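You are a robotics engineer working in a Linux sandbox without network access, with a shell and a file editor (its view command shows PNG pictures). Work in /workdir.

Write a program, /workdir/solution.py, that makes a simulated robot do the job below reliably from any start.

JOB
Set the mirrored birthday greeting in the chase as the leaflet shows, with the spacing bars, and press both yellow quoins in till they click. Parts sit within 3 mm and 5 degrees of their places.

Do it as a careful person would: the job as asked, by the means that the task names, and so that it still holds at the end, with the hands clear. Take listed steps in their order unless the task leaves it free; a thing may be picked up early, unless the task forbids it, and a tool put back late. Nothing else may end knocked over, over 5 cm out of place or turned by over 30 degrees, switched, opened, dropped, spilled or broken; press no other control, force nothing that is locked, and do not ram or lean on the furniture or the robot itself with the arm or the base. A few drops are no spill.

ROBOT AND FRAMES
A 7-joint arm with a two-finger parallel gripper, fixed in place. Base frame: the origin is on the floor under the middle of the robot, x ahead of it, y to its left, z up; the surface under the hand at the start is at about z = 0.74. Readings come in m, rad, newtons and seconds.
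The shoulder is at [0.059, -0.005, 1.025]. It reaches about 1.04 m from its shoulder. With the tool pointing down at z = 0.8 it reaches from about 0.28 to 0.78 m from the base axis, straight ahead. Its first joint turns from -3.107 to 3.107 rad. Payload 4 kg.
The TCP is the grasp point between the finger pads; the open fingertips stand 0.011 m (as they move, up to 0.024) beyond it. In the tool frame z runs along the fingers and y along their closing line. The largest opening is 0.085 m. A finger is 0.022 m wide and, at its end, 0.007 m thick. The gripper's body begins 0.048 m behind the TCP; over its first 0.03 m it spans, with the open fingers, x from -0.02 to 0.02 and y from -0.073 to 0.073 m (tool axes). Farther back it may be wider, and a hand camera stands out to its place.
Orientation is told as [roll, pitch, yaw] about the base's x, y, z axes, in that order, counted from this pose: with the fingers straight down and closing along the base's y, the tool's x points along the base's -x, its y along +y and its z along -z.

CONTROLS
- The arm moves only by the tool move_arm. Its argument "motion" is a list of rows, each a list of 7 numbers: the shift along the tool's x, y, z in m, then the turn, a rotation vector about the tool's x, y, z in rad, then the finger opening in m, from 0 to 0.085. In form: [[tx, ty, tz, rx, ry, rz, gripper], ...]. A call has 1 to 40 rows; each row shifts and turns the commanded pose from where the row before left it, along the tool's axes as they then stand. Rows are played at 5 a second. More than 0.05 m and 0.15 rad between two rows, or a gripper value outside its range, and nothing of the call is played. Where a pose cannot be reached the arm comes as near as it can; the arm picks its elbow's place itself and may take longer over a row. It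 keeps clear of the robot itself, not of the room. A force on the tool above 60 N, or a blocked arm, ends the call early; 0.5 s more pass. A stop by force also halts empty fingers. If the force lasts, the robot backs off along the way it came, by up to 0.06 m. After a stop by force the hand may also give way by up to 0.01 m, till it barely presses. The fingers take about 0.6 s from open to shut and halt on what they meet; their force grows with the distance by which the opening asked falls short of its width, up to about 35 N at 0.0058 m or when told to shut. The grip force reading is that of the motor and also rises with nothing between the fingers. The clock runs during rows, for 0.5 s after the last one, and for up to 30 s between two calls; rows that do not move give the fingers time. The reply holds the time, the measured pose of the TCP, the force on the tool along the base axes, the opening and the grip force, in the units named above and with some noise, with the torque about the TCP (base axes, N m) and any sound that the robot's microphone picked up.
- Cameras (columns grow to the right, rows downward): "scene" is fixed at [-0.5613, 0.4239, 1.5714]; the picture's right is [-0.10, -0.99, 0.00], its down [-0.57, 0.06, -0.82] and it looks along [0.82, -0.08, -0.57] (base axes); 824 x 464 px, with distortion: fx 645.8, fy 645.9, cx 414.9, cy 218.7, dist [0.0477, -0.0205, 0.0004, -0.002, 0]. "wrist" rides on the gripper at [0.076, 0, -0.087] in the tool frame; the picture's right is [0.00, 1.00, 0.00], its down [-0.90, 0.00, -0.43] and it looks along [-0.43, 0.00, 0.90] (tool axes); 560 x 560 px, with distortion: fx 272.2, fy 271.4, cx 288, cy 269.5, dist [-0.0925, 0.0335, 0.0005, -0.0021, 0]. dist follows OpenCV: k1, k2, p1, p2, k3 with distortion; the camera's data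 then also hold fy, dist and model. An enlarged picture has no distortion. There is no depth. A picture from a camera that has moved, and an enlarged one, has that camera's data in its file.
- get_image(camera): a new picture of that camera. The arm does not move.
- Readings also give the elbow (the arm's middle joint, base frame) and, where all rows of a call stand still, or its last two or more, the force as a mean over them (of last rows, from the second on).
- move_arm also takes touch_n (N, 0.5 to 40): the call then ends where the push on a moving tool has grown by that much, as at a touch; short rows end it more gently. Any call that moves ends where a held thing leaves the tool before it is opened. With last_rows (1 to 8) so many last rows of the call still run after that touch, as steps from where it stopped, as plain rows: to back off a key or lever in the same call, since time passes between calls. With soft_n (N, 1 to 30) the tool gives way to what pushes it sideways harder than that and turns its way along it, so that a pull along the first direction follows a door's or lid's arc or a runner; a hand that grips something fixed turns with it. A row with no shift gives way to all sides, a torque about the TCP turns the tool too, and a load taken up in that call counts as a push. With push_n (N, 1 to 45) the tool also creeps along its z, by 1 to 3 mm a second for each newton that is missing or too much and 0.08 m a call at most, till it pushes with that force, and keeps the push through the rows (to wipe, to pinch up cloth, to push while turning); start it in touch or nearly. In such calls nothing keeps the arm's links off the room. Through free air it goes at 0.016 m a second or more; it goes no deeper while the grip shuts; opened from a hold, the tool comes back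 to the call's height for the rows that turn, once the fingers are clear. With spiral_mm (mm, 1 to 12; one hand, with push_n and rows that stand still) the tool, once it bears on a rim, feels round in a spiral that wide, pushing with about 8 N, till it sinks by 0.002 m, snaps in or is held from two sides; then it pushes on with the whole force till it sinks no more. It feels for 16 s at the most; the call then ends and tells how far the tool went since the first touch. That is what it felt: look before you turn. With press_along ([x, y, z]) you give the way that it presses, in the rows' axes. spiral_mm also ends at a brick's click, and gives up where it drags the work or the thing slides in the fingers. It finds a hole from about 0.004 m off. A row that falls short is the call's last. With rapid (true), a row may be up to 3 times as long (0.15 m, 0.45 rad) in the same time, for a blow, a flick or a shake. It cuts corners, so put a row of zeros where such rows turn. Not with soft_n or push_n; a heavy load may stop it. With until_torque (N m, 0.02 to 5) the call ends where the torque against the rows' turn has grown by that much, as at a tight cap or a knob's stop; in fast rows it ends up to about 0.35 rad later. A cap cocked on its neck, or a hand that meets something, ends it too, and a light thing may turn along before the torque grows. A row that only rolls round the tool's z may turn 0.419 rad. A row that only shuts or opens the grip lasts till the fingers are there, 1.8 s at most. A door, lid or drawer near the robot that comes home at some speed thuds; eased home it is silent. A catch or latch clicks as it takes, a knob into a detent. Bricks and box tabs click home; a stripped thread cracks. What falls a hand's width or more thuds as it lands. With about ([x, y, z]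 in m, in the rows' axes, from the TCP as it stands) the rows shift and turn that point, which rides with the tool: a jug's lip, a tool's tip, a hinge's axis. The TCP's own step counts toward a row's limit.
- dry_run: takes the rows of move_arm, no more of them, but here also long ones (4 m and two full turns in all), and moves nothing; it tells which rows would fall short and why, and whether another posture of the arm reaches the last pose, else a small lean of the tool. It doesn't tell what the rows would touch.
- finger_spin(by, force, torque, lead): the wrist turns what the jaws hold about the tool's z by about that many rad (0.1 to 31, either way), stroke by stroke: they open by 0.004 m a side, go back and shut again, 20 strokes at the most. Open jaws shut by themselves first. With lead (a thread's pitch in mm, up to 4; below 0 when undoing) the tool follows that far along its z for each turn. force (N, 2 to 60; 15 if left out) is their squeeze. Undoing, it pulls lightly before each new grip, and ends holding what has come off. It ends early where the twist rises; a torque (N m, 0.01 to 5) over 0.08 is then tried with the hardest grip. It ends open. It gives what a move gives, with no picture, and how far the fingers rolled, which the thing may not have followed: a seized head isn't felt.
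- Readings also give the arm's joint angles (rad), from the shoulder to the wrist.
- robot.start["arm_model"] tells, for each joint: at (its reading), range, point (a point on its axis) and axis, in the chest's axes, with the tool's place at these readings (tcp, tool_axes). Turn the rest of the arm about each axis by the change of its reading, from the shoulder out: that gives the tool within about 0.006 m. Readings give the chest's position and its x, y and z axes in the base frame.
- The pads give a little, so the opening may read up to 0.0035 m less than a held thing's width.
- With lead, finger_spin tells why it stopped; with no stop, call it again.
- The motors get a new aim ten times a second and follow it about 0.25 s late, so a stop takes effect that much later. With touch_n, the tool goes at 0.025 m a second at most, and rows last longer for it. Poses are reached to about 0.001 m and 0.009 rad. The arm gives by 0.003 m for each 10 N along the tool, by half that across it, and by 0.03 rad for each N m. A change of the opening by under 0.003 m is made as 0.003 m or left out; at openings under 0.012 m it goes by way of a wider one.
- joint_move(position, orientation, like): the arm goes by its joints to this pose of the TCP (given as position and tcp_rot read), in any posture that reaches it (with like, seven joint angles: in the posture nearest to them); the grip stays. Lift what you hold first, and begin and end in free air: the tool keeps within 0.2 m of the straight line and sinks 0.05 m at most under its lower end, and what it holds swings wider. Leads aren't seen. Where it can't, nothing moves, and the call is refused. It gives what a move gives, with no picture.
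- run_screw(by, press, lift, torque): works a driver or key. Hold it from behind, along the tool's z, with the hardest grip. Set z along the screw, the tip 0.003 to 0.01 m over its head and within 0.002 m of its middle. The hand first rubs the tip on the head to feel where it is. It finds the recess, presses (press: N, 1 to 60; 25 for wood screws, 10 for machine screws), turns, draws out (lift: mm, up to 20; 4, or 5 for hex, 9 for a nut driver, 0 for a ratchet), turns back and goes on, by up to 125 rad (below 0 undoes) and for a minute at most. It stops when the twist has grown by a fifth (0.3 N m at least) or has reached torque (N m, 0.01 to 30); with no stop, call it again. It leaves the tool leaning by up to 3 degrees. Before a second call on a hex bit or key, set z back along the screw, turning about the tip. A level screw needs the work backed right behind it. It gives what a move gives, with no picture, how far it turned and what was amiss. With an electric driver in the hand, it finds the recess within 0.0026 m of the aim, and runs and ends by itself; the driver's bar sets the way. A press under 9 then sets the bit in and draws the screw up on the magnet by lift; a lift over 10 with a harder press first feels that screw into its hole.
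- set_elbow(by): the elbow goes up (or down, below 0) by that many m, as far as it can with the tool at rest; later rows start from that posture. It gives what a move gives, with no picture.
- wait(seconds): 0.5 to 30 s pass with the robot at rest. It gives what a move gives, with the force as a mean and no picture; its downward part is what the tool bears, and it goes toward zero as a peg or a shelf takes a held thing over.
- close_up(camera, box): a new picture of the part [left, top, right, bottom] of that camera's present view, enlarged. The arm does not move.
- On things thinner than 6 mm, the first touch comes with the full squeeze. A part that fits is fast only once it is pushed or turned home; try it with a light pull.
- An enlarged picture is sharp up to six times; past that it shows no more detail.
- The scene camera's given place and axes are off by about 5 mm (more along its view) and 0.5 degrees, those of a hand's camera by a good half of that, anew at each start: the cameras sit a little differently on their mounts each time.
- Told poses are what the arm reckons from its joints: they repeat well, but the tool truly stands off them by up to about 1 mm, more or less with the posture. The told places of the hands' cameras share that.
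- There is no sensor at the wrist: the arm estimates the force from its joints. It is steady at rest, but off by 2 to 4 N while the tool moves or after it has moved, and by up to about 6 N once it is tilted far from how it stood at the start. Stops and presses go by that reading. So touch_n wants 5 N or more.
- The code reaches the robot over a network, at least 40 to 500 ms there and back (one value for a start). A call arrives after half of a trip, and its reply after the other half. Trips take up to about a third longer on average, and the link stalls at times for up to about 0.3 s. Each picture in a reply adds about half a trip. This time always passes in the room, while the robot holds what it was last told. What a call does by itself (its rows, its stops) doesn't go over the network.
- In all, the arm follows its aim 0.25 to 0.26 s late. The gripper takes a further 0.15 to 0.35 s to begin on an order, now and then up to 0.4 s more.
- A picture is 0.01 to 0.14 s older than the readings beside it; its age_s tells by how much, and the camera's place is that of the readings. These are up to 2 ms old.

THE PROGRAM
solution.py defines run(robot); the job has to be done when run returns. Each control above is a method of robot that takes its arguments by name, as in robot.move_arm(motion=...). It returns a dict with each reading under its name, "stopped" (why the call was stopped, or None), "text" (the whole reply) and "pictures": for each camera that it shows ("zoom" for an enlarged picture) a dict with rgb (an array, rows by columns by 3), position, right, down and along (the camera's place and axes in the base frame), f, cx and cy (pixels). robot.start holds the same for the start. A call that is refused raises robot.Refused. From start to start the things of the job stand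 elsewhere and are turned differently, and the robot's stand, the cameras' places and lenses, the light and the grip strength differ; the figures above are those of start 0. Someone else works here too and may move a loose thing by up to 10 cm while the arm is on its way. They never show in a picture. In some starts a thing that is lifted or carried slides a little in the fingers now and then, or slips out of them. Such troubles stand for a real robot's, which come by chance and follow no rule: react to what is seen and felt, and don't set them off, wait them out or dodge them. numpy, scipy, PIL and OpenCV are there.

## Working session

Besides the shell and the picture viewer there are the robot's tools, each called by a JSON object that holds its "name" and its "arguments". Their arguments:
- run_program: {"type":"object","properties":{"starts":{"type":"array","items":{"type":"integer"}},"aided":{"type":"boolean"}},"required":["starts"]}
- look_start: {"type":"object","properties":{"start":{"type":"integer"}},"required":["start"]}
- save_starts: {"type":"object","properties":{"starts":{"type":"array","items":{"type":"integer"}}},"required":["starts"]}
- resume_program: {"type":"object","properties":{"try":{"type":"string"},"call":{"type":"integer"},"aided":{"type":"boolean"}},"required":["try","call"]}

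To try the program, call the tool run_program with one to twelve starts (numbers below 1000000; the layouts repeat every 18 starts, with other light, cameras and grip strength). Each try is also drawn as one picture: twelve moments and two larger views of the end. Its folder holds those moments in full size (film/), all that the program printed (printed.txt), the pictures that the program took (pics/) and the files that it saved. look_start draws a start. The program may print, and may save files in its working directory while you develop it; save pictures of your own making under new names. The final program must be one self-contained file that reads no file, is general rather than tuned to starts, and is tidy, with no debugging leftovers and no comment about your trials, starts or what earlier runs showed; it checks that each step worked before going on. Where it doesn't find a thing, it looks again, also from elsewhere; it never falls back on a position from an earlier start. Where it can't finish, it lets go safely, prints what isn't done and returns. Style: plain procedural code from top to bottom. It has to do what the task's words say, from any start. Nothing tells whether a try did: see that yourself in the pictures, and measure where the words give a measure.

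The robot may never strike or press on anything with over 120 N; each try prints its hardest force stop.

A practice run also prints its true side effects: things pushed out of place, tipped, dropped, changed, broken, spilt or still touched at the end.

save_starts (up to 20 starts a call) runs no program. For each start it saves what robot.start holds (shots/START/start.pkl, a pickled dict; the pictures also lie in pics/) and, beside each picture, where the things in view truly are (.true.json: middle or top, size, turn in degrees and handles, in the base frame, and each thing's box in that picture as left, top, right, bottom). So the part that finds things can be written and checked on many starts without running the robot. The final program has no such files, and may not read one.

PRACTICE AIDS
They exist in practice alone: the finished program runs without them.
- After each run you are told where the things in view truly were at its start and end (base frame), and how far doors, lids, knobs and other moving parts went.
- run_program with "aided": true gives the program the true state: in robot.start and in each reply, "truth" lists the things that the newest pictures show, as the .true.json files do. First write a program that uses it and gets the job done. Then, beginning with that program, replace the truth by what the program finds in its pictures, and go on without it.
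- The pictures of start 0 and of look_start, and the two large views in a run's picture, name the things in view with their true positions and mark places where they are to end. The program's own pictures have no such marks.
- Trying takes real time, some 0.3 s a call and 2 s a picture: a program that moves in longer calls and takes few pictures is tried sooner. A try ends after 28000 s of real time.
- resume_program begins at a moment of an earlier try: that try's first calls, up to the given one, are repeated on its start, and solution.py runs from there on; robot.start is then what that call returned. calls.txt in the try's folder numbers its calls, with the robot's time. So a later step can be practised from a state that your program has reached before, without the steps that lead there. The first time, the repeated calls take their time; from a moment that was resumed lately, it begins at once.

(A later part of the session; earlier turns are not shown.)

View /workdir/v/a.png

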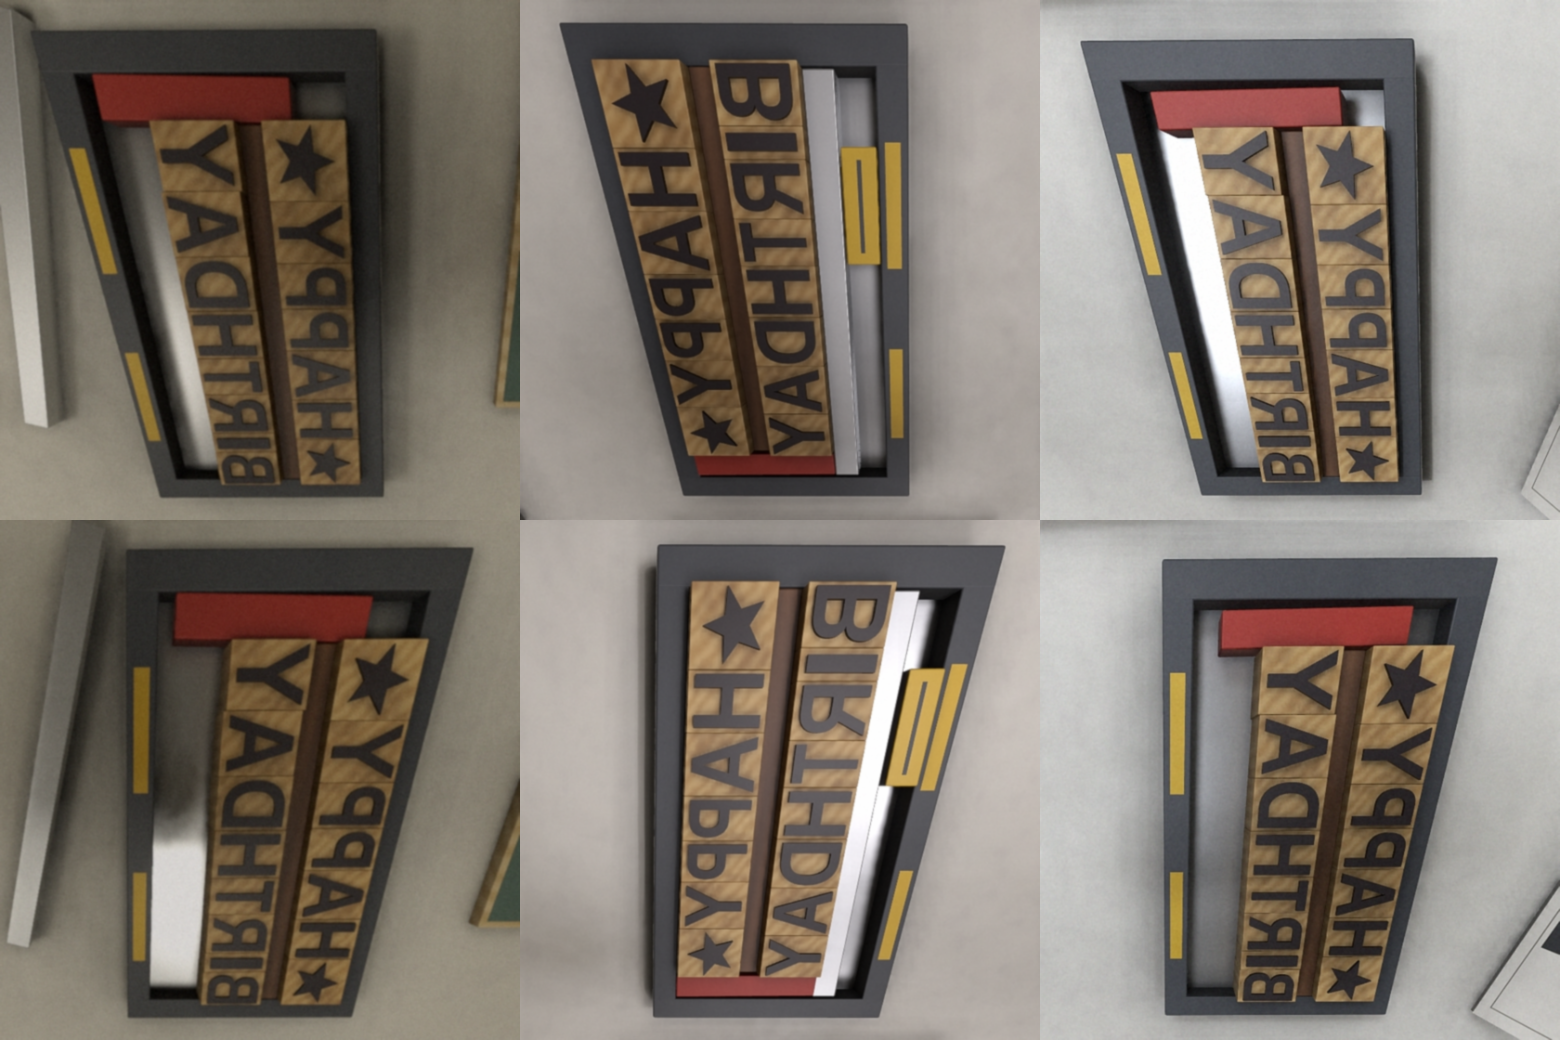

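```bash
cd /workdir/dev; ls; wc -l p[0-9]_*.py; cat p0_head.py p8_set.py
```

```text
cal.pkl
data.py
dbg.py
e1.py
e10.py
e11.py
e12.py
e13.py
e14.py
e15.py
e16.py
e17.py
e18.py
e19.py
e2.py
e20.py
e21.py
e22.py
e23.py
e24.py
e25.py
e26.py
e27.py
e28.py
e3.py
e4.py
e5.py
e6.py
e7.py
e8.py
e9.py
ed.py
fin.py
j.py
j_bars.py
j_collect.py
j_drag.py
j_drop.py
j_probe.py
j_roll.py
j_stop.py
layouts.pkl
mk.sh
mont.py
off.py
old
overviews.pkl
p0_head.py
p2_vision.py
p3_search.py
p4_arm.py
p5_look.py
p6_things.py
p7_grip.py
p8_set.py
p9_run.py
sheet35.py
t10.py
t11.py
t12.py
t13.py
t14.py
t15.py
t16.py
t17.py
t18.py
t19.py
t2.py
t20.py
t21.py
t22.py
t23.py
t24.py
t25.py
t26.py
t27.py
t28.py
t29.py
t3.py
t30.py
t31.py
t32.py
t33.py
t34.py
t35.py
t36.py
t4.py
t40.py
t41.py
t42.py
t43.py
t44.py
t45.py
t46.py
t47.py
t48.py
t49.py
t5.py
t50.py
t51.py
t52.py
t53.py
t54.py
t55.py
t56.py
t57.py
t6.py
t7.py
t8.py
t9.py
tr.sh
  280 p0_head.py
  222 p2_vision.py
  306 p3_search.py
  210 p4_arm.py
  130 p5_look.py
  220 p6_things.py
  261 p7_grip.py
  362 p8_set.py
   50 p9_run.py
 2041 total
"""Sets the mirrored greeting "HAPPY BIRTHDAY" in the printer's chase and locks it with the quoins.

Lengths are in metres unless marked MM.  A pose is (R, p): axes as columns and a position, in the base
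frame.  A box is (R, centre, half sizes).  The frame of the chase has its origin in the middle of the
chase, z up and the yellow marks on the -y wall; every part has those same axes when it is in place.
"""
from functools import lru_cache
from itertools import combinations, product, takewhile

import cv2
import numpy as np
from scipy.spatial.transform import Rotation

MM = 0.001
X, Y, UP = LEVEL = np.eye(3)
NO_SHIFT = LEVEL, np.zeros(3)
S = {}  # what is known about the robot and the table


# ---------------------------------------------------------------- geometry

def turn(vector):
    return cv2.Rodrigues(np.asarray(vector, float))[0]


def turn_vector(R):
    return Rotation.from_matrix(R).as_rotvec()


def about_z(angle):
    return turn(angle * UP)


def dot(a, b):
    return np.einsum("...i,...i", a, b)


def norm(v):
    return np.sqrt(dot(v, v))


def unit(v):
    return v / np.maximum(norm(v), 1e-12)[..., None]


def wrap(angle):
    return (angle + np.pi) % (2 * np.pi) - np.pi


def ramp(value, zero, one):
    return np.minimum(np.maximum((value - zero) / (one - zero), 0), 1)


def either_way(*values):
    return [0] + [sign * value for value in values for sign in (1, -1)]


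def level_shifts(*steps):
    """A square grid of shifts, the shortest first."""
    return sorted(np.array(list(product(either_way(*steps), either_way(*steps), [0]))), key=norm)


def turn_between(a, b):
    axis = np.cross(a, b)
    return turn(unit(axis) * np.arctan2(norm(axis), a @ b))


def joined(outer, inner):
    return outer[0] @ inner[0], outer[1] + outer[0] @ inner[1]


def inverse(pose):
    return pose[0].T, -pose[1] @ pose[0]


def shifted(pose, shift):
    return pose[0], pose[1] + shift


def box_between(pose, low, high):
    low, high = np.minimum(low, high), np.maximum(low, high)
    return pose[0], pose[1] + pose[0] @ (low + high) / 2, (high - low) / 2


def stacked(boxes):
    return [np.array(column) for column in zip(*boxes)]


def gaps(boxes, others):
    """Table of the distances between two lists of boxes, by separating axes; below 0 they overlap."""
    (A, a, half_a), (B, b, half_b) = stacked(boxes), stacked(others)
    between = b[None] - a[:, None]
    table = np.maximum(
        (abs(between @ A) - half_a[:, None]).max(-1) - norm(half_b)[None],
        (abs(between.swapaxes(0, 1) @ B) - half_b[:, None]).max(-1).T - norm(half_a)[:, None])
    i, j = np.nonzero(table < 0.03)
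    rows_a, rows_b = A[i].swapaxes(1, 2), B[j].swapaxes(1, 2)
    crossed = np.cross(rows_a[:, :, None], rows_b[:, None]).reshape(-1, 9, 3)
    axes = np.concatenate([rows_a, rows_b, unit(crossed + 1e-6 * rows_a[:, :1])], axis=1)
    table[i, j] = (abs(axes @ between[i, j, :, None]) - abs(axes @ A[i]) @ half_a[i, :, None]
                   - abs(axes @ B[j]) @ half_b[j, :, None]).max((1, 2), initial=-1.0)
    return table


def hidden(points, eye, boxes):
    """Which points lie behind one of the boxes, seen from the eye."""
    R, centre, half = stacked(boxes)
    start = np.einsum("bi,bij->jb", eye - centre, R)[..., None]
    rays = R.transpose(2, 0, 1) @ (points - eye).T + 1e-12
    a, b = (-half.T[..., None] - start) / rays, (half.T[..., None] - start) / rays
    enter, leave = np.minimum(a, b).max(0), np.maximum(a, b).min(0)
    return ((enter < leave) & (leave > 0) & (enter < 1 - 1.5 * MM / norm(points - eye))).any(0)


def corners_of(box):
    return box[1] + np.array(list(product((-1, 1), repeat=3))) * box[2] @ box[0].T


def bottom(box):
    return box[1][2] - abs(box[0][2]) @ box[2]


# ---------------------------------------------------------------- the kit, as the leaflet shows it

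def bowl(x, top, bottom, depth):
    t = np.linspace(0, np.pi, 9)
    return list(zip(x - depth * np.sin(t), (top + bottom + (top - bottom) * np.cos(t)) / 2))


def counter(stem, x, top, bottom, depth):
    return [(stem, top), *bowl(x, top, bottom, depth), (stem, bottom)]


def both_halves(half):
    return half + [(-x, y) for x, y in half[::-1]]


def oblong(x0, x1, y0, y1):
    return [(x0, y0), (x1, y0), (x1, y1), (x0, y1)]


# Width of the block, outline of the raised letter and its holes, in mm.
TYPE = {
    "*": (30, both_halves([(0, 12.8), (3.4, 3.7), (13.1, 3.3), (5.5, -2.8), (8.1, -12.2), (0, -6.8)])),
    "H": (24, both_halves([(5.2, 3), (5.2, 15), (10.25, 15), (10.25, -15), (5.2, -15), (5.2, -2)])),
    "A": (27, both_halves([(3, 15), (11.75, -15), (7, -15), (4.6, -7.4)]), both_halves([(0, 9.8), (3.4, -2.7)])),
    "Y": (26, both_halves([(0, 2.4), (6.1, 15), (11.25, 15), (2.5, -2.6), (2.5, -15)])),
    "T": (20, both_halves([(8.25, 15), (8.25, 10.2), (2.05, 10.2), (2.05, -15)])),
    "I": (12, oblong(-3.25, 3.25, -15, 15)),
    "D": (25, counter(10.75, 1.2, 15, -15, 11.9), counter(5.9, 1.2, 10.2, -10.2, 6.6)),
    "P": (21, [(8.75, -15), *counter(8.75, -0.8, 15, -4.4, 8)[:-1], (4.3, -4.4), (4.3, -15)],
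          counter(4.3, -0.8, 10.1, 0.4, 3.5)),
    "R": (23, [(9.75, -15), *counter(9.75, -0.8, 15, -3.8, 7.7)[:8], (-3.9, -2.8), (-9.75, -15), (-4.8, -15),
               (0.3, -3.8), (5.4, -3.8), (5.4, -15)], counter(5.4, -0.8, 10.1, 1, 3.3)),
    "B": (22, [*counter(9.25, -1.2, 15, -1.2, 6.9)[:8], (-4.8, 0.8), *counter(9.25, -1.5, 2.2, -15, 7.75)[3:]],
          counter(4.8, -0.6, 10.4, 2.7, 3.2), counter(4.8, -1.2, -1.7, -10.4, 3.7)),
}
ROWS = ("*HAPPY*", "BIRTHDAY")
INSIDE = np.array([98.5, 57.6]) * MM  # half the opening of the chase
FLOOR = 6 * MM                        # its floor, over the table
WALL = 20 * MM                        # top of its walls, over the table
GAP = -42 * MM * Y                    # middle of the strip that the rows leave free in it
MAT = 9 * MM                          # top of the mats, over the table
RIM, CREASE, MARK, TOP = range(4)     # edges: against the background, within one colour, round a marking, of a top
QUARTER_TURNS = [np.round(R) for R in Rotation.create_group("O").as_matrix()]


def edge_points(a, b):
    count = int(np.clip(round(norm(b - a) / (3 * MM)), 1, 14))
    return a + (np.arange(count)[:, None] + 0.7) / (count + 0.4) * (b - a)


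def box_edges(half):
    edges = []
    for along in range(3):
        i, j = (along + 1) % 3, (along + 2) % 3
        for a, b in product((LEVEL[i], -LEVEL[i]), (LEVEL[j], -LEVEL[j])):
            ends = (a + b - LEVEL[along]) * half, (a + b + LEVEL[along]) * half
            edges += [(p, LEVEL[along], [2 * half[j] * a, 2 * half[i] * b], a + b, RIM) for p in edge_points(*ends)]
    return edges


def top_edges(polygon, height, sort, outward):
    corners = np.c_[polygon, np.full(len(polygon), height)]
    following = np.roll(corners, -1, axis=0)
    sense = (-1 if outward else 1) * np.sign(np.cross(corners, following)[:, 2].sum())
    return [(p, unit(b - a), [UP, UP], sense * np.cross(UP, unit(b - a)), sort)
            for a, b in zip(corners, following) if norm(b - a) > MM for p in edge_points(a, b)]


def face_spots(half, faces):
    """Points spread over faces of a box, and the normals there."""
    ticks = [np.linspace(MM - h, h - MM, int(np.clip(h / MM, 4, 18))) for h in half]
    return stacked((spot, side * LEVEL[axis]) for axis, side in faces
                   for spot in product(*ticks[:axis], [side * half[axis]], *ticks[axis + 1:]))


def on_stamp(points):
    return 128 + 5 * points[..., :2] / MM


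def make_shape(size, colour, marks=(), holes=(), lines=(), relief=0.0, either_way=False, shiny=False):
    """A box of one colour with markings on its top.  A shiny one shows its top only: its sides mirror the table."""
    half = np.array(size) * MM / 2
    marks, holes, lines = ([np.array(polygon) * MM for polygon in polygons] for polygons in (marks, holes, lines))
    edges = top_edges(oblong(-1, 1, -1, 1) * half[:2], half[2], TOP, True) if shiny else box_edges(half)
    for polygons, sort, outward in ((marks, MARK, False), (holes, MARK, True), (lines, CREASE, False)):
        edges += [edge for polygon in polygons for edge in top_edges(polygon, half[2], sort, outward)]
    same = [R for R in QUARTER_TURNS if np.allclose(abs(R) @ half, half)
            and (R[2, 2] > 0 or not (marks or shiny)) and (R[0, 0] > 0 or not marks or either_way)]
    turns = [LEVEL]
    for R in [] if shiny or lines else QUARTER_TURNS:
        if not any(np.allclose(R @ twin, other) for twin in same for other in turns):
            turns.append(R)
    stamp = np.zeros((256, 256), np.float32)
    cv2.fillPoly(stamp, [np.int32(16 * on_stamp(polygon)) for polygon in marks + holes], 1, shift=4)
    shape = dict(zip(("points", "along", "faces", "away", "sort"), stacked(edges)))
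    shape.update(zip(("spots", "normals"), face_spots(half, [(2, 1)] if shiny else product(range(3), (-1, 1)))))
    return dict(shape, half=half, colour=colour, drawn=marks + holes + lines, relief=relief * MM, same=same,
                turns=turns, stamp=cv2.GaussianBlur(stamp, (0, 0), 2))


SHAPES = {letter: make_shape((width, 36, 21), "wood", [outer], holes, relief=2, either_way=letter == "I")
          for letter, (width, outer, *holes) in TYPE.items()}
SHAPES["brown bar"] = make_shape((179, 12, 14), "brown")
SHAPES["red bar"] = make_shape((16, 84, 14), "red")
SHAPES["silver bar"] = make_shape((195, 14, 14), "grey", shiny=True)
SHAPES["quoin"] = make_shape((48, 16, 17), "yellow", [oblong(-19, 19, -1.1, 1.1)], either_way=True)
SHAPES["chase"] = make_shape((225, 143.2, 20), "grey", [oblong(20, 72, -68.1, -61.1), oblong(-72, -20, -68.1, -61.1)],
                             lines=[oblong(-98.5, 98.5, -57.6, 57.6)], relief=0.8)
KIT = [*ROWS[0], "brown bar", *ROWS[1], "red bar", "silver bar", "quoin", "quoin"]  # in the order of setting


def name_of(kind):
    return "star block" if kind == "*" else f"letter {kind}" if kind in TYPE else kind


def body(kind, pose, raised=True):
    half = SHAPES[kind]["half"]
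    return box_between(pose, -half, half + raised * SHAPES[kind]["relief"] * UP)


def chase_boxes(pose):
    half = SHAPES["chase"]["half"]
    boxes = [box_between(pose, -half, [*half[:2], FLOOR - half[2]])]
    for side in (-1, 1):
        boxes.append(box_between(pose, [side * INSIDE[0], -half[1], -half[2]], half * [side, 1, 1]))
        boxes.append(box_between(pose, [-half[0], side * INSIDE[1], -half[2]], half * [1, side, 1]))
    return boxes


# ---------------------------------------------------------------- the hand

DOWN = np.diag([-1.0, 1.0, -1.0])  # tool axes at roll = pitch = yaw = 0
CAMERA_AT = np.array([0.076, 0.0, -0.087])
CAMERA_AXES = np.array([[0, -0.903, -0.43], [1, 0, 0], [0, -0.43, 0.903]])  # right, down and along, as columns
OPEN = 0.085
PAD = 7 * MM


def fingertip(opening):
    """How far the fingertips stand beyond the TCP."""
    return np.sqrt(0.0575 ** 2 - (opening / 2 - 0.0057) ** 2) - 0.033


def finger_boxes(pose, opening):
    """The two pads first, then the brackets and links behind them."""
    tip, inner = fingertip(opening), opening / 2
    pieces = ((0.011, 0.0, PAD, 0.0, 0.038), (0.011, PAD, 0.012, 0.006, 0.02), (0.013, PAD, 0.02, 0.02, 0.04),
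              (0.02, 0.0, 0.03, 0.04, 0.07))
    return [box_between(pose, [-wide, side * (inner + y0), tip - z1], [wide, side * (inner + y1), tip - z0])
            for wide, y0, y1, z0, z1 in pieces for side in (-1, 1)]


def hand_boxes(pose, opening):
    return finger_boxes(pose, opening) + [
        box_between(pose, [-0.02, -0.073, -0.078], [0.02, 0.073, -0.048]),
        box_between(pose, [-0.042, -0.062, -0.13], [0.042, 0.062, -0.078]),
        box_between(pose, [-0.047, -0.047, -0.35], [0.047, 0.047, -0.13]),
        box_between(pose, [0.04, -0.048, -0.13], [0.102, 0.048, -0.076])]


# ---------------------------------------------------------------- setting the forme

# Where a part is lowered into the chase, from its place, to leave room for the fingers; and the step by which
# that spot is varied when the part doesn't go in.  In mm.
ENTRY = {"brown bar": ((-5, -17), (-1, -1)), "red bar": ((1.1, -19), (-0.6, 0)), "silver bar": ((1, -15), (0.8, 0)),
         "quoin": ((0, -0.5), (0, 0.4)), **dict.fromkeys(TYPE, ((-7, -12), (-1.5, -1)))}
# A part that fits closely is led in along one side of its gap: that side, the tilt toward it, and the height
# of the part's leading edge over the floor while it moves up to that side.
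GUIDE = {"red bar": (X, 0.0, 0.0175), "silver bar": (X, 0.07, 0.009), "quoin": (-Y, 0.3, 0.0115)}
# How far a part may stay short of its place: at first, after several pushes, and once it can't be pushed any more.
SNUG, LOOSE, LIMIT = 0.7 * MM, 2.2 * MM, 3 * MM


def forme():
    """The parts in the leaflet's order: the middle of each in the chase, and the ways in which it is pushed there."""
    slots = []

    def add(kinds, right, top, ways):
        for kind in kinds:
            half = SHAPES[kind]["half"]
            place = np.array([right * MM, top * MM, FLOOR - SHAPES["chase"]["half"][2]]) + half * [-1, -1, 1]
            slots.append({"kind": kind, "place": place, "ways": ways, "play": SNUG, "steps": 0, "presses": 0})
            right -= 2 * half[0] / MM

    add(ROWS[0], 98.5, 57.6, (Y, X))
    add(["brown bar"], 98.5, 21.6, (Y, X))
    add(ROWS[1], 98.5, 9.6, (Y, X))
    add(["red bar"], -81.6, 57.6, (Y,))
    add(["silver bar"], 97.5, -26.4, (Y,))
    add(["quoin"], 70, -41.1, (X, -X))
    add(["quoin"], -22, -41.1, (X, -X))
    return slots


def offsets(thing, slot):
    """How far the corners of a thing are from those of a place, in the axes of the chase."""
    (R, centre), shape = in_chase(thing["pose"]), SHAPES[slot["kind"]]
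    twins = shape["same"] + [about_z(np.pi)] * (slot["kind"] == "H")
    R = max((R @ twin for twin in twins), key=np.trace)
    return corners_of((R, centre, shape["half"])) - corners_of((LEVEL, slot["place"], shape["half"]))

< truncated lines 446-473 >
...se"][0] @ way, shifted(seated, height * UP)
    rim = joined(seated, held["pose"])[1] + abs(half @ way) * ahead + (WALL - FLOOR - half[2]) * UP
    lean = turn(tilt * np.cross(UP, ahead))
    leaning = joined((lean, rim - lean @ rim), level)
    apart = shifted(leaning, -2.5 * MM * ahead)
    return [shifted(apart, (0.027 - height) * UP), apart, leaning, level, shifted(seated, drop * UP)]


def can_let_go(pose, width, boxes):
    return all(clearance(pose, width + spare, boxes) > 0.6 * MM for spare in (3 * MM, 0))


def entry_for(slot, held, attempt=0):
    """A cost and the way in for a load at the entry to a place, as deep as the fingers can go; else None."""
    entry, step = np.array(ENTRY[slot["kind"]]) * MM
    middle = slot["place"] + [*(entry + attempt * step), 0]
    boxes, options = obstacles(joined(S["chase"], (LEVEL, middle))[1], 0.2), []
    for twin in SHAPES[slot["kind"]]["same"] if held["askew"] < 0.2 else ():
        seated = joined(S["chase"], joined((twin, middle), inverse(held["pose"])))
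        strain = awkwardness(seated) if seated[0][2, 2] < -0.8 else None
        centred = joined(seated, (LEVEL, held["pose"][1] * Y))
        drops = list(takewhile(lambda drop: can_let_go(shifted(centred, drop * UP), held["width"], boxes),
                               np.r_[9.5:5:-0.5, 4.5:0:-1] * MM if strain is not None else ()))
        poses = drops and way_in(held, seated, drops[-1])
        if poses and awkwardness(poses[0]) is not None and clearance(poses[1], held["width"], boxes) > 0:
            lined_up = held is S["held"] and is_at(poses[0], 0.03, 0.6)
            options.append((strain + 50 * drops[-1] - lined_up, poses))
    return min(options, key=lambda option: option[0], default=None)


def line_up(slot, attempt):
    """Brings the load over its entry, by a picture that shows both it and the chase.  Gives the way in, or None."""
    plan, measured = entry_for(slot, S["held"], attempt), False
    for _ in range(4):
        if not plan or not travel(plan[1][0], rest=1):
            return None
        view, boxes = load_view(), bodies(S["things"]) + moving_boxes(S["tool"])[-1:]
        measured = check_load(view) or measured or check_load_turned()
        chase = fit("chase", S["chase"], [view], NEAR, stiffness([MM, MM, 1e-5, 1e-4, 1e-4, 0.003]), boxes)
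        if not measured or match("chase", chase, [view], boxes) < 0.3:
            return None
        follow_chase(chase)
        plan = entry_for(slot, S["held"], attempt)
        if plan and is_at(plan[1][0], 5 * MM, 0.05):
            return move(plan[1][0]) and plan[1]
    return None


def enter(slot):
    """Lowers the load into the chase at the entry to its place and lets go.  False if it doesn't go in."""
    held = S["held"]
    for attempt in either_way(1, 2):
        poses = line_up(slot, attempt)
        if not poses:
            return False
        play([pose for a, b in zip(poses, poses[1:]) if norm(b[1] - a[1]) > 0.1 * MM
              for pose in line(a, b, 2 * MM, 0.04)], touch_n=9)
        if S["held"] and "bar" in held["kind"]:
            check_load(load_view())
        if not S["held"]:
            return False
        corners = corners_of(body(held["kind"], joined(S["tool"], held["pose"]), False))
        underside = np.sort(corners[:, 2])[:4] - S["table"]
        if underside.max() < WALL - 2 * MM and underside.mean() < WALL - 3 * MM:
            let_go(S["table"] + FLOOR)
            return True
        print(f"The {name_of(held['kind'])} caught on its way in.")
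        if not rise():
            return False
    return False


def push_for(thing, slot, way):
    """A push of a part toward its place: the opening, first pose and stroke of the fingers, and the part's gain."""
    half, overshoot = SHAPES[slot["kind"]]["half"], 0.8 * MM * (slot["kind"] != "quoin")
    length, ahead = max((slot["place"] - in_chase(thing["pose"])[1]) @ way, 0), S["chase"][0] @ way
    rear = thing["pose"][1] * [1, 1, 0] - abs(half @ way) * ahead + (S["table"] + FLOOR) * UP
    boxes, own = obstacles(rear, 0.2, thing), [body(thing["kind"], thing["pose"])]
    heading, least, best = work_heading(), np.inf, None
    spins, openings, shorts = (0, 0.5, -0.5, 1), (0, 0.055), (0, 0.007)
    heights = 0.004, 0.0095, 0.0147 if slot["kind"] == "quoin" else 0.0165
    options = [(0.2 * abs(spin) + 2 * opening + 15 * height + 25 * abs(side) + 100 * short,
                spin, opening, height, side, short)
               for spin, opening, height, short in product(spins, openings, heights, shorts)
               for side in either_way(0.002, 0.004, 0.007) if short + 2 * MM < length or not short]
    for cost, spin, opening, height, side, short in sorted(options):
        R = tool_axes(heading + spin * np.pi)
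        edge_on, bite = abs(R[:, 0] @ ahead) > 0.7, 2 * half[2] - height
        front = 0.011 if edge_on else opening / 2 + PAD
        touching = R, rear - front * ahead + side * np.cross(UP, ahead) + (height + fingertip(opening)) * UP
        strain = awkwardness(touching)
        if (cost > least or strain is None or bite < 2 * MM or (opening if edge_on else bite > 5 * MM)
                or clearance(shifted(touching, (length - (short or 1.5 * MM)) * ahead), opening, boxes) < 0.4 * MM):
            continue
        for gap in np.array([0.6, 1, 1.5, 2.5, 4]) * MM:
            first = shifted(touching, -gap * ahead)
            room = min(clearance(first, opening, boxes), gaps(finger_boxes(first, opening)[:2], own).min())
            total = cost + strain + 0.5 * ramp(room, 2.2 * MM, 0.4 * MM)
            if room > 0.4 * MM and total < least:
                least, best = total, (opening, first, (gap + length - (short or -overshoot)) * ahead, length - short)
    return best


def drag_from(thing, shift):
    """A pose of the closed fingertips over the top of a thing, with room to draw it by a level shift; else None."""
    R, centre, half = body(thing["kind"], thing["pose"])
    boxes, upward = obstacles(centre, 0.25, thing), np.argmax(abs(R[2]))
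    over = centre + (half[upward] / abs(R[2, upward]) + fingertip(0) + 2 * MM) * UP
    along = (R * half)[:, np.argmax(half * (np.arange(3) != upward))]
    heading, across = np.arctan2(along[1], along[0]), unit(np.cross(UP, along))
    shares = either_way(0.4, 0.7) if abs(unit(shift) @ unit(along)) > 0.95 else [0]
    for share, side, spins in product(shares, either_way(0.0015, 0.003, 0.006, 0.009), ((0, 1), (0.5, -0.5))):
        options = []
        for spin in spins:
            first = tool_axes(heading + spin * np.pi), over + share * along + side * across
            ends = [shifted(first, part * shift - 2 * MM * UP) for part in (0, 1)]
            if all(awkwardness(pose) is not None and clearance(pose, 0, boxes) > 0 for pose in ends):
                options.append((awkwardness(ends[0]), first))
        if options:
            return min(options, key=lambda option: option[0])[1]
    return None


def drag_for(thing, slot, way):
    """The same as a push, for a drag on a long bar: lengthwise to its place, across till there is room for a push."""
    length = (slot["place"] - in_chase(thing["pose"])[1]) @ way - 7 * MM * way[1]
    stroke = length * S["chase"][0] @ way
    first = SHAPES[slot["kind"]]["half"][0] > 0.05 and length > MM + 2 * MM * way[0] and drag_from(thing, stroke)
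    return (0, first, stroke, length) if first else None


def slide(opening, first, stroke, bearing_down=0.0):
    """Makes a level stroke with the fingertips: a push from the side, or a drag that bears down on a top."""
    if not reach_down(first, opening):
        return False
    if bearing_down:
        move(shifted(first, -6 * MM * UP), MM, touch_n=6)
        first = shifted(S["tool"], -bearing_down * UP)
    last = shifted(first, stroke)
    back = last if bearing_down else shifted(last, -min(norm(stroke), 4 * MM) * unit(stroke))
    play([first] + line(first, last, 2 * MM) + [last, last, back])
    rise()
    return True


def shortfall(thing, slot, way):
    return -(offsets(thing, slot) @ way).min()


def push_home(thing, slot):
    """Pushes a part against its neighbours, in each way in which it is short.  False if there is no room."""
    tried = False
    for way in slot["ways"]:
        if shortfall(thing, slot, way) <= slot["play"]:
            continue
        push = push_for(thing, slot, way)
        plan = push or drag_for(thing, slot, way)
        if not plan:
            continue
        tried, (opening, first, stroke, gain) = True, plan
        if not slide(opening, first, stroke, 0.0 if push else (1.5 + 0.3 * slot["steps"]) * MM):
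            return True
        R, centre = in_chase(thing["pose"])
        thing["pose"] = joined(S["chase"], (max(QUARTER_TURNS, key=lambda Q: np.trace(Q.T @ R)), centre + gain * way))
        if shortfall(thing, slot, way) > LOOSE:
            return True
    slot["play"] = min(slot["play"] + 0.3 * MM, LOOSE) if tried else LIMIT
    return tried


def can_work_at(pose):
    return wrist_turn(pose, 0.009) is not None and all(clearance(pose, 0.02, [box]) > 0 for box in S["tall"])


def is_handy(chase):
    """Whether the hand can work all over a chase that lies so, and lean out over a far wall with a quoin."""
    R, centre = chase
    heading, lean = np.arctan2(R[1, 0], R[0, 0]), GUIDE["quoin"][1] * R[:, 0] * (R[:, 1] @ outward(centre) < 0)
    work = [(corner, 0 * lean) for corner in oblong(-0.105, 0.09, -0.05, 0.045)]
    work += [((x, -0.057), lean) for x in (-0.046, 0.046)]
    return all(any(can_work_at((tool_axes(heading + spin, leaning), centre + R @ [*point, height]))
                   for spin in (0, np.pi)) for (point, leaning), height in product(work, (0.025, 0.06)))


def draw_chase():
    """Slides a chase that lies out of easy reach to the nearest handy spot, by the inside of its leading wall."""
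    R, centre = S["chase"]
    boxes = S["mats"] + S["tall"] + bodies(thing for thing in S["things"] if not is_over_chase(thing["pose"][1]))
    for distance, angle in product(np.arange(0.02, 0.125, 0.01), either_way(*np.arange(0.3, 3.1, 0.3))):
        way = about_z(angle) @ -outward(centre)
        inside = centre + way / (abs(way @ R[:, :2]) / (INSIDE - 0.015)).max()
        first = tool_axes(work_heading()), inside + fingertip(0) * UP
        if (all(is_handy(shifted(S["chase"], (distance - spare) * way)) for spare in (0, 0.012))
                and not any(overlaps("chase", (R, centre + share * distance * way), boxes, MM) for share in (0.5, 1))
                and clearance(first, 0, obstacles(inside, 0.2)) > MM):
            if reach_down(first, 0):
                last = shifted(first, (distance + 4 * MM) * way + 4 * MM * UP)
                play(line(first, last, 3 * MM) + [last, shifted(last, -6 * MM * way)], touch_n=35)
                rise()
                follow_chase(shifted(S["chase"], distance * way))
            return True
    return False


def needs_press(slot):
    """Whether a quoin is yet to lock.  Where it is in doubt which one hasn't, they are pressed in turn."""
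    presses = [other["presses"] for other, thing in zip(S["slots"], holders()) if thing and other["kind"] == "quoin"]
    return slot["kind"] == "quoin" and S["locked"] < len(presses) and slot["presses"] == min(presses)


def press(thing, slot):
    """Presses on a quoin, harder and harder, till it clicks."""
    top, locked = thing["pose"][1] + SHAPES["quoin"]["half"][2] * UP, S["locked"]
    if reach_down((tool_axes(work_heading()), top + (fingertip(0) + 1.5 * MM) * UP), 0):
        for force in (15, 30, 45):
            if S["locked"] <= locked:
                call("move_arm", motion=[[0.0] * 7] * 10, push_n=force)
        rise()
    slot["presses"] += 1
    if S["locked"] > locked:
        slot["play"] = LIMIT


def is_home(thing, slot):
    return bool(thing) and all(shortfall(thing, slot, way) <= slot["play"] for way in slot["ways"])


def unfinished():
    """The places that are not done, each with the part that lies at it."""
    return [(slot, thing) for slot, thing in zip(S["slots"], holders())
            if not is_home(thing, slot) or needs_press(slot)]


def neighbours(thing):
    """The loose parts that may be in the way of a grip on a thing, the nearest first."""
    others = [other for other in loose_things() if other is not thing and other["merit"] > 0.4]
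    apart = gaps(bodies([thing]), bodies(others))[0] if others else []
    return [others[index] for index in np.argsort(apart) if apart[index] < 0.04]


def roomier_spots(thing):
    """Level shifts that a thing is free to make and that would leave more room to grip it, the best first."""
    kind, pose = thing["kind"], thing["pose"]
    foot = bottom(body(kind, pose)) + 3 * MM
    boxes = [box for box in obstacles(pose[1], 0.25, thing) if 2 * box[1][2] - bottom(box) > foot]
    plain = [(grip, held["width"] + 8 * MM) for cost, grip, held in grips(kind, pose)
             if cost < 1 and not held["askew"] and awkwardness(grip) is not None][:40]

    def apart(shift):
        return gaps([body(kind, shifted(pose, shift), False)], boxes).min()

    def worth(shift):
        room = max(clearance(shifted(grip, shift), opening, boxes) for grip, opening in plain)
        return min(room, 5 * MM) - 0.03 * norm(shift)

    if not boxes or not plain:
        return []
    level, least = pose[0][:, np.argmin(abs(pose[0][2]))] * [1, 1, 0], min(apart(0 * UP), MM) - MM
    rays = [np.outer(np.arange(4, 41, 4) * MM, about_z(step * np.pi / 8) @ level) for step in range(16)]
    free = [shift for ray in rays for shift in takewhile(lambda shift: apart(shift) > least, ray)]
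    gains = np.array([worth(shift) for shift in free]) - worth(0 * UP)
    return [free[index] for index in np.argsort(-gains) if gains[index] > MM]


def nudge(thing):
    """Drags a part that is too hemmed in for a grip to where it has more room.  False if there is no way to."""
    for shift in roomier_spots(thing):
        first = drag_from(thing, shift)
        if first:
            if slide(0, first, shift, 1.5 * MM):
                thing["pose"] = shifted(thing["pose"], shift)
            return True
    return False


def fill(slot):
    """Clears a stray part out of the chase, or else fetches the part for a place.  False if there is no way to."""
    strays = [other for other in loose_things() if is_over_chase(other["pose"][1])]
    thing = examine(strays[0]) if strays else find(slot["kind"])
    if slot["kind"] == "silver bar":
        S["felt"] = None
    if not thing or not any(thing is other for other in loose_things()):
        return bool(strays or thing)
    wanted = thing["kind"] == slot["kind"]
    taken = take(thing, wanted and (lambda held: entry_for(slot, held)))
    if taken and wanted and enter(slot):
        slot["play"] = LOOSE - MM if slot["kind"] == "quoin" else SNUG
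    for other in neighbours(thing):
        if taken is None:
            taken = take(other, None)
    lay_aside()
    return taken is not None or nudge(thing)
```

```bash
cd /workdir/dev; cat p9_run.py p6_things.py
```

```text
# ---------------------------------------------------------------- the job

def get_ready():
    """Brings the elbow up, and finds the chase, the mats, the leaflet and the parts."""
    first, elbow_up = SHOULDER + 0.42 * about_z(-1.0)[:, 0] + 0.1 * UP, [-1.0, 0.2, 0, 1.5, 0, 1.4, 0]
    call("joint_move", position=first.tolist(), orientation=[0.0, 0.0, np.pi - 1.0], like=elbow_up)
    for reach, span in ((0.62, 0.55), (0.52, 0.8), (0.7, 1.1)):
        S["mount"], S["tall"] = NO_SHIFT, []
        views = overview(reach)
        if views and any(gauge(rough) for rough in find_chase(views, between_mats(), span)[:4]):
            for mat in S["mats"]:
                scan(mat[1], 0.56)
            return inspect_chase()
    return False


def next_step():
    """Works on the first place that needs it, and looks at the outcome.  False when there is no more to do."""
    if unfinished() and S["draws"] < 4 and not is_handy(S["chase"]) and draw_chase():
        S["draws"] += 1
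        return inspect_chase()
    for slot, thing in unfinished():
        if slot["steps"] > 19:
            return False
        if not thing and not fill(slot):
            slot["steps"] += 4
            overview(0.62)
        if thing and not push_home(thing, slot):
            if not needs_press(slot):
                continue
            press(thing, slot)
        slot["steps"] += 1
        return inspect_chase()
    return False


def run(robot):
    S.update(robot=robot, reply=robot.start, tool=tool_pose(robot.start), aim=tool_pose(robot.start),
             lens=robot.start["pictures"]["wrist"], opening=OPEN, held=None, table=0.74, tall=[], things=[],
             slots=forme(), missed=[], tipped=[], felt=0.0, filled=0, locked=0, draws=0)
    if not get_ready():
        print("Not done: the chase and the mats were not found, so nothing is set.")
        return
    while next_step():
        pass
    rise()
    left = ", ".join(name_of(slot["kind"]) for slot, _ in unfinished())
    print(f"Not done: {left}." if left else "The forme is set and both quoins have clicked.")


# ---------------------------------------------------------------- keeping track of the parts

def fixtures():
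    return chase_boxes(S["chase"]) + S["mats"]


def obstacles(point, distance, apart=None):
    """The table and the boxes of all else near a point, apart from one thing."""
    table = LEVEL, (S["table"] - 0.1) * UP, np.array([2, 2, 0.1])
    others = bodies(thing for thing in S["things"] if thing is not apart)
    return [table] + near(fixtures() + S["tall"] + others, point, distance)


def in_chase(pose):
    return joined(inverse(S["chase"]), pose)


def is_over_chase(point):
    return all(abs((point - S["chase"][1]) @ S["chase"][0])[:2] < SHAPES["chase"]["half"][:2])


def to_edge(point):
    return norm((S["floor"] - point)[:, :2]).min(initial=1)


def is_on_table(point):
    """Whether a point is over the part of the table that the job takes up."""
    return bool(near(fixtures(), point, 0.17)) and to_edge(point) > 5 * MM


def follow_chase(pose):
    """Takes a new pose of the chase; what lies in it goes along."""
    change = joined(pose, inverse(S["chase"]))
    for thing in S["things"]:
        if is_over_chase(thing["pose"][1]):
            thing["pose"] = joined(change, thing["pose"])
    S["chase"] = pose


def laid_flat(kind, pose, level):
    R, centre = pose
    upward = np.argmax(abs(R[2]))
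    return (turn_between(R[:, upward] * np.sign(R[2, upward]), UP) @ R,
            centre * [1, 1, 0] + (level + SHAPES[kind]["half"][upward]) * UP)


def refitted(thing, kinds, views, span):
    """A thing as new views show it.  In the chase it most likely lies flat on the floor."""
    kind, pose = thing["kind"], thing["pose"]
    boxes = fixtures() + bodies(other for other in S["things"] if other is not thing)
    hemmed_in = all(near(boxes, pose[1] + side * 0.012 * pose[0][:, 1], MM) for side in (-1, 1))
    if kind == "brown bar" and hemmed_in and misfit(kind, pose, views, boxes) < 0.35:
        return thing  # deep between the rows its colour shows, but hardly its edges
    free = appraised(kind, pose, views, WIDE, boxes)
    if is_over_chase(pose[1]):
        starts = [laid_flat(kind, start, S["table"] + FLOOR) for start in (pose, free["pose"])]
        flat = best_of(appraised(kind, start, views, NEAR, boxes, LYING) for start in starts)
        if flat["merit"] > max(free["merit"] - 0.08, 0.4):
            return dict(flat, merit=flat["merit"] + 0.2)
        clearest = best_of(appraised(kind, starts[0], [view], NEAR, boxes, LYING) for view in views)
        if clearest["merit"] > max(free["merit"] + 0.15, 0.6):
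            return clearest  # glare on the floor spoils the other views
    elif span > 1.5 * thing.get("span", span) and free["merit"] > 0.3 and norm(free["pose"][1] - pose[1]) < 5 * MM:
        return thing  # it hasn't moved, and was seen better before
    return dict(reconsidered(free, kinds, views, boxes) if free["merit"] > 0.1 else free, span=span)


def lying_on_top(views, middle, span):
    """Missing parts that lie on the walls of the chase or on what is set, where a search easily passes them over."""
    found, levels = [], S["table"] + np.array([WALL, FLOOR + 0.023])
    for colour in COLOURS:
        kinds = [kind for kind in KIT if SHAPES[kind]["colour"] == colour]
        alike = bodies(thing for thing in S["things"] if thing["kind"] in kinds and thing["merit"] > 0.35)
        others = bodies(thing for thing in S["things"] if thing["kind"] not in kinds)
        if len(alike) < len(kinds):
            found += search(kinds, views, middle, span, levels, fixtures() + others, alike)
    return [thing for thing in found if thing["merit"] > 0.35 and is_over_chase(thing["pose"][1])]


def overlooked(views):
    """Wooden parts at places that were worked on and seem empty, since they were hidden for a while or misread."""
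    found = []
    for slot, holder in zip(S["slots"], holders()):
        kind, pose = slot["kind"], joined(S["chase"], (LEVEL, slot["place"]))
        if slot["steps"] and not holder and SHAPES[kind]["colour"] in ("wood", "brown"):
            others = [box for box in bodies(S["things"]) if not overlaps(kind, pose, [box])]
            found.append(appraised(kind, pose, views, WIDE, fixtures() + others, LYING))
    return [dict(thing, merit=thing["merit"] + 0.2) for thing in found if thing["merit"] > 0.3]


def clear_of(things, others):
    return [thing for thing in things if not overlaps(thing["kind"], thing["pose"], bodies(others), 4 * MM)]


def revise(views, middle, span):
    """Brings the list of things up to date with some views of a square."""
    if len(views) < 2:
        return
    at_chase, kept, again = is_over_chase(middle), [], []
    kinds = [kind for kind, holder in zip(KIT, holders()) if at_chase or not holder]
    for thing in S["things"]:
        centre = thing["pose"][1]
        seen = (in_view(thing["kind"], thing["pose"], views) > 0.7 and abs(centre - middle)[:2].max() < span / 2
                and is_over_chase(centre) <= at_chase)
        (again if seen else kept).append(refitted(thing, kinds, views, span) if seen else thing)
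    sure = list(filter(is_sure, again))
    kept = clear_of(kept, sure)
    kinds = [kind for kind in kinds if "bar" not in kind
             or not any(thing["kind"] == kind and thing["merit"] > 0.4 for thing in kept + sure)]
    levels = S["table"] + np.array([FLOOR, FLOOR + 0.023] if at_chase else [0, MAT])
    again += search(kinds, views, middle, span, levels, fixtures(), bodies(kept + sure))
    again = [thing for thing in again if is_sure(thing) or is_on_table(thing["pose"][1])]
    S["things"] = kept + without_clashes(again, fixtures() + S["tall"] + bodies(kept))
    if at_chase:
        found = overlooked(views)
        S["things"] = clear_of(S["things"], found) + found
        S["things"] += without_clashes(lying_on_top(views, middle, span), fixtures() + bodies(S["things"]))


def scan(middle, span):
    base = bearing(middle)
    stations = pair(base - np.pi / 2, 0.3) * int(span > 0.4) + pair(base + np.pi, 0.3)[::-1]
    revise(look(middle, span, 0.9 * span, stations), middle, span)


def examine(lead):
    """Looks closely at where a thing should be, from more sides while its face is in doubt.  Gives what lies there."""
    (R, centre), shape = lead["pose"], SHAPES[lead["kind"]]
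    along = R[:, int(lead["kind"] == "red bar")]
    heading = bearing(centre) + np.pi + wrap(2 * (np.arctan2(along[1], along[0]) - bearing(centre))) / 2
    span, views = 0.1 + 2 * shape["half"].max(), []
    for stations in (pair(heading, 0.42), pair(heading + np.pi / 2, 0.7), pair(heading, 0.8)):
        views += look(centre, span, 0.1 + 0.62 * span, stations)
        revise(views, centre, span)
        there = [thing for thing in S["things"]
                 if SHAPES[thing["kind"]]["colour"] == shape["colour"] and norm(thing["pose"][1] - centre) < span / 5]
        if not there:
            scan(centre, span + 0.2)
            return None
        thing = min(there, key=lambda thing: norm(thing["pose"][1] - centre))
        facing = [unit(view["pose"][1] - centre) @ thing["pose"][0][:, 2] for view in views]
        if len(views) > 1 and is_sure(thing) and (max(facing) > 0.45 or "bar" in thing["kind"]):
            return thing
    return thing if len(views) > 1 and thing["merit"] > 0.35 else None


def search_areas():
    """Squares that cover the table round the mats and the chase: wide ones first, then closer ones."""
    middles, close = [mat[1] for mat in S["mats"]] + [S["chase"][1]], []
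    for shift in level_shifts(0.18):
        close += [point for middle in middles for point in [middle + shift] if is_on_table(point)
                  and not near(S["tall"], point, MM) and all(norm(point - other) > 0.12 for other in close)]
    return [(middle, 0.56) for middle in middles[:-1]] + [(middle, 0.3) for middle in close]


def may_be(thing, kind):
    """Whether a thing is of a kind, or is a block that has to be turned up to be read."""
    unread = thing["kind"] in TYPE and turns_left(thing["kind"], thing["pose"][0]) > 0
    return thing["kind"] == kind or kind in TYPE and unread


def promise(thing, kind):
    """How much a thing is worth a close look for a kind: first those taken for it, then the blocks most in doubt."""
    if thing["kind"] == kind:
        return 1 + thing["merit"]
    in_doubt = may_be(thing, kind) or kind in TYPE and thing["kind"] in TYPE and thing["merit"] < 0.68
    return 1 - abs(thing["merit"] - 0.48) if in_doubt and thing["merit"] > 0.33 else 0


def find(kind):
    """A loose part that may be of this kind, just seen from close by; None if there is none on the table."""
    examined = []
    for area in [None] + search_areas():
        if area:
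            scan(*area)
        for _ in KIT:
            leads = [thing for thing in loose_things()
                     if promise(thing, kind) and all(norm(thing["pose"][1] - point) > 8 * MM for point in examined)]
            if not leads:
                break
            lead = max(leads, key=lambda thing: promise(thing, kind))
            examined.append(lead["pose"][1])
            thing = examine(lead)
            if thing and may_be(thing, kind):
                return thing
    return None


def feel_gap():
    """Checks by touch that the silver bar lies where it is seen in the chase, once nothing is in the way."""
    seen = any(may_be_floor(thing["kind"], thing["pose"]) for thing in S["things"])
    others = bodies(thing for thing in loose_things() if not may_be_floor(thing["kind"], thing["pose"]))
    top = joined(S["chase"], (LEVEL, GAP + WALL / 2 * UP))[1]
    if seen and S["felt"] is None and not near(others, top, 0.02):
        S["felt"] = feel_level(top, 0)
        S["things"] = [thing for thing in S["things"] if not is_belied(thing["kind"], thing["pose"])]


def inspect_chase():
    """Measures the chase and what lies in it.  False if the chase isn't to be found."""
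    for _ in range(3):
        middle, boxes = S["chase"][1], bodies(S["things"])
        views = look(middle, 0.27, 0.25, pair(work_heading(), 0.3))
        fits = (fit("chase", start, views, WIDE, LYING, boxes) for start in beside(S["chase"]))
        pose = len(views) > 1 and next((pose for pose in fits if match("chase", pose, views, boxes) > CHASE_FITS), None)
        if pose:
            follow_chase(pose)
            before, S["filled"] = list(S["things"]), max(S["filled"], count_filled())
            revise(views, pose[1], 0.27)
            if count_filled() < S["filled"]:
                S["things"] = before
                revise(views + look(pose[1], 0.27, 0.25, pair(work_heading() + np.pi, 0.3)), pose[1], 0.27)
            feel_gap()
            S["filled"] = max(S["filled"], count_filled())
            return True
        for pose in find_chase(look(middle, 0.5, 0.45, pair(bearing(middle) + np.pi, 0.3)), middle, 0.5)[:1]:
            follow_chase(pose)
    return False
```

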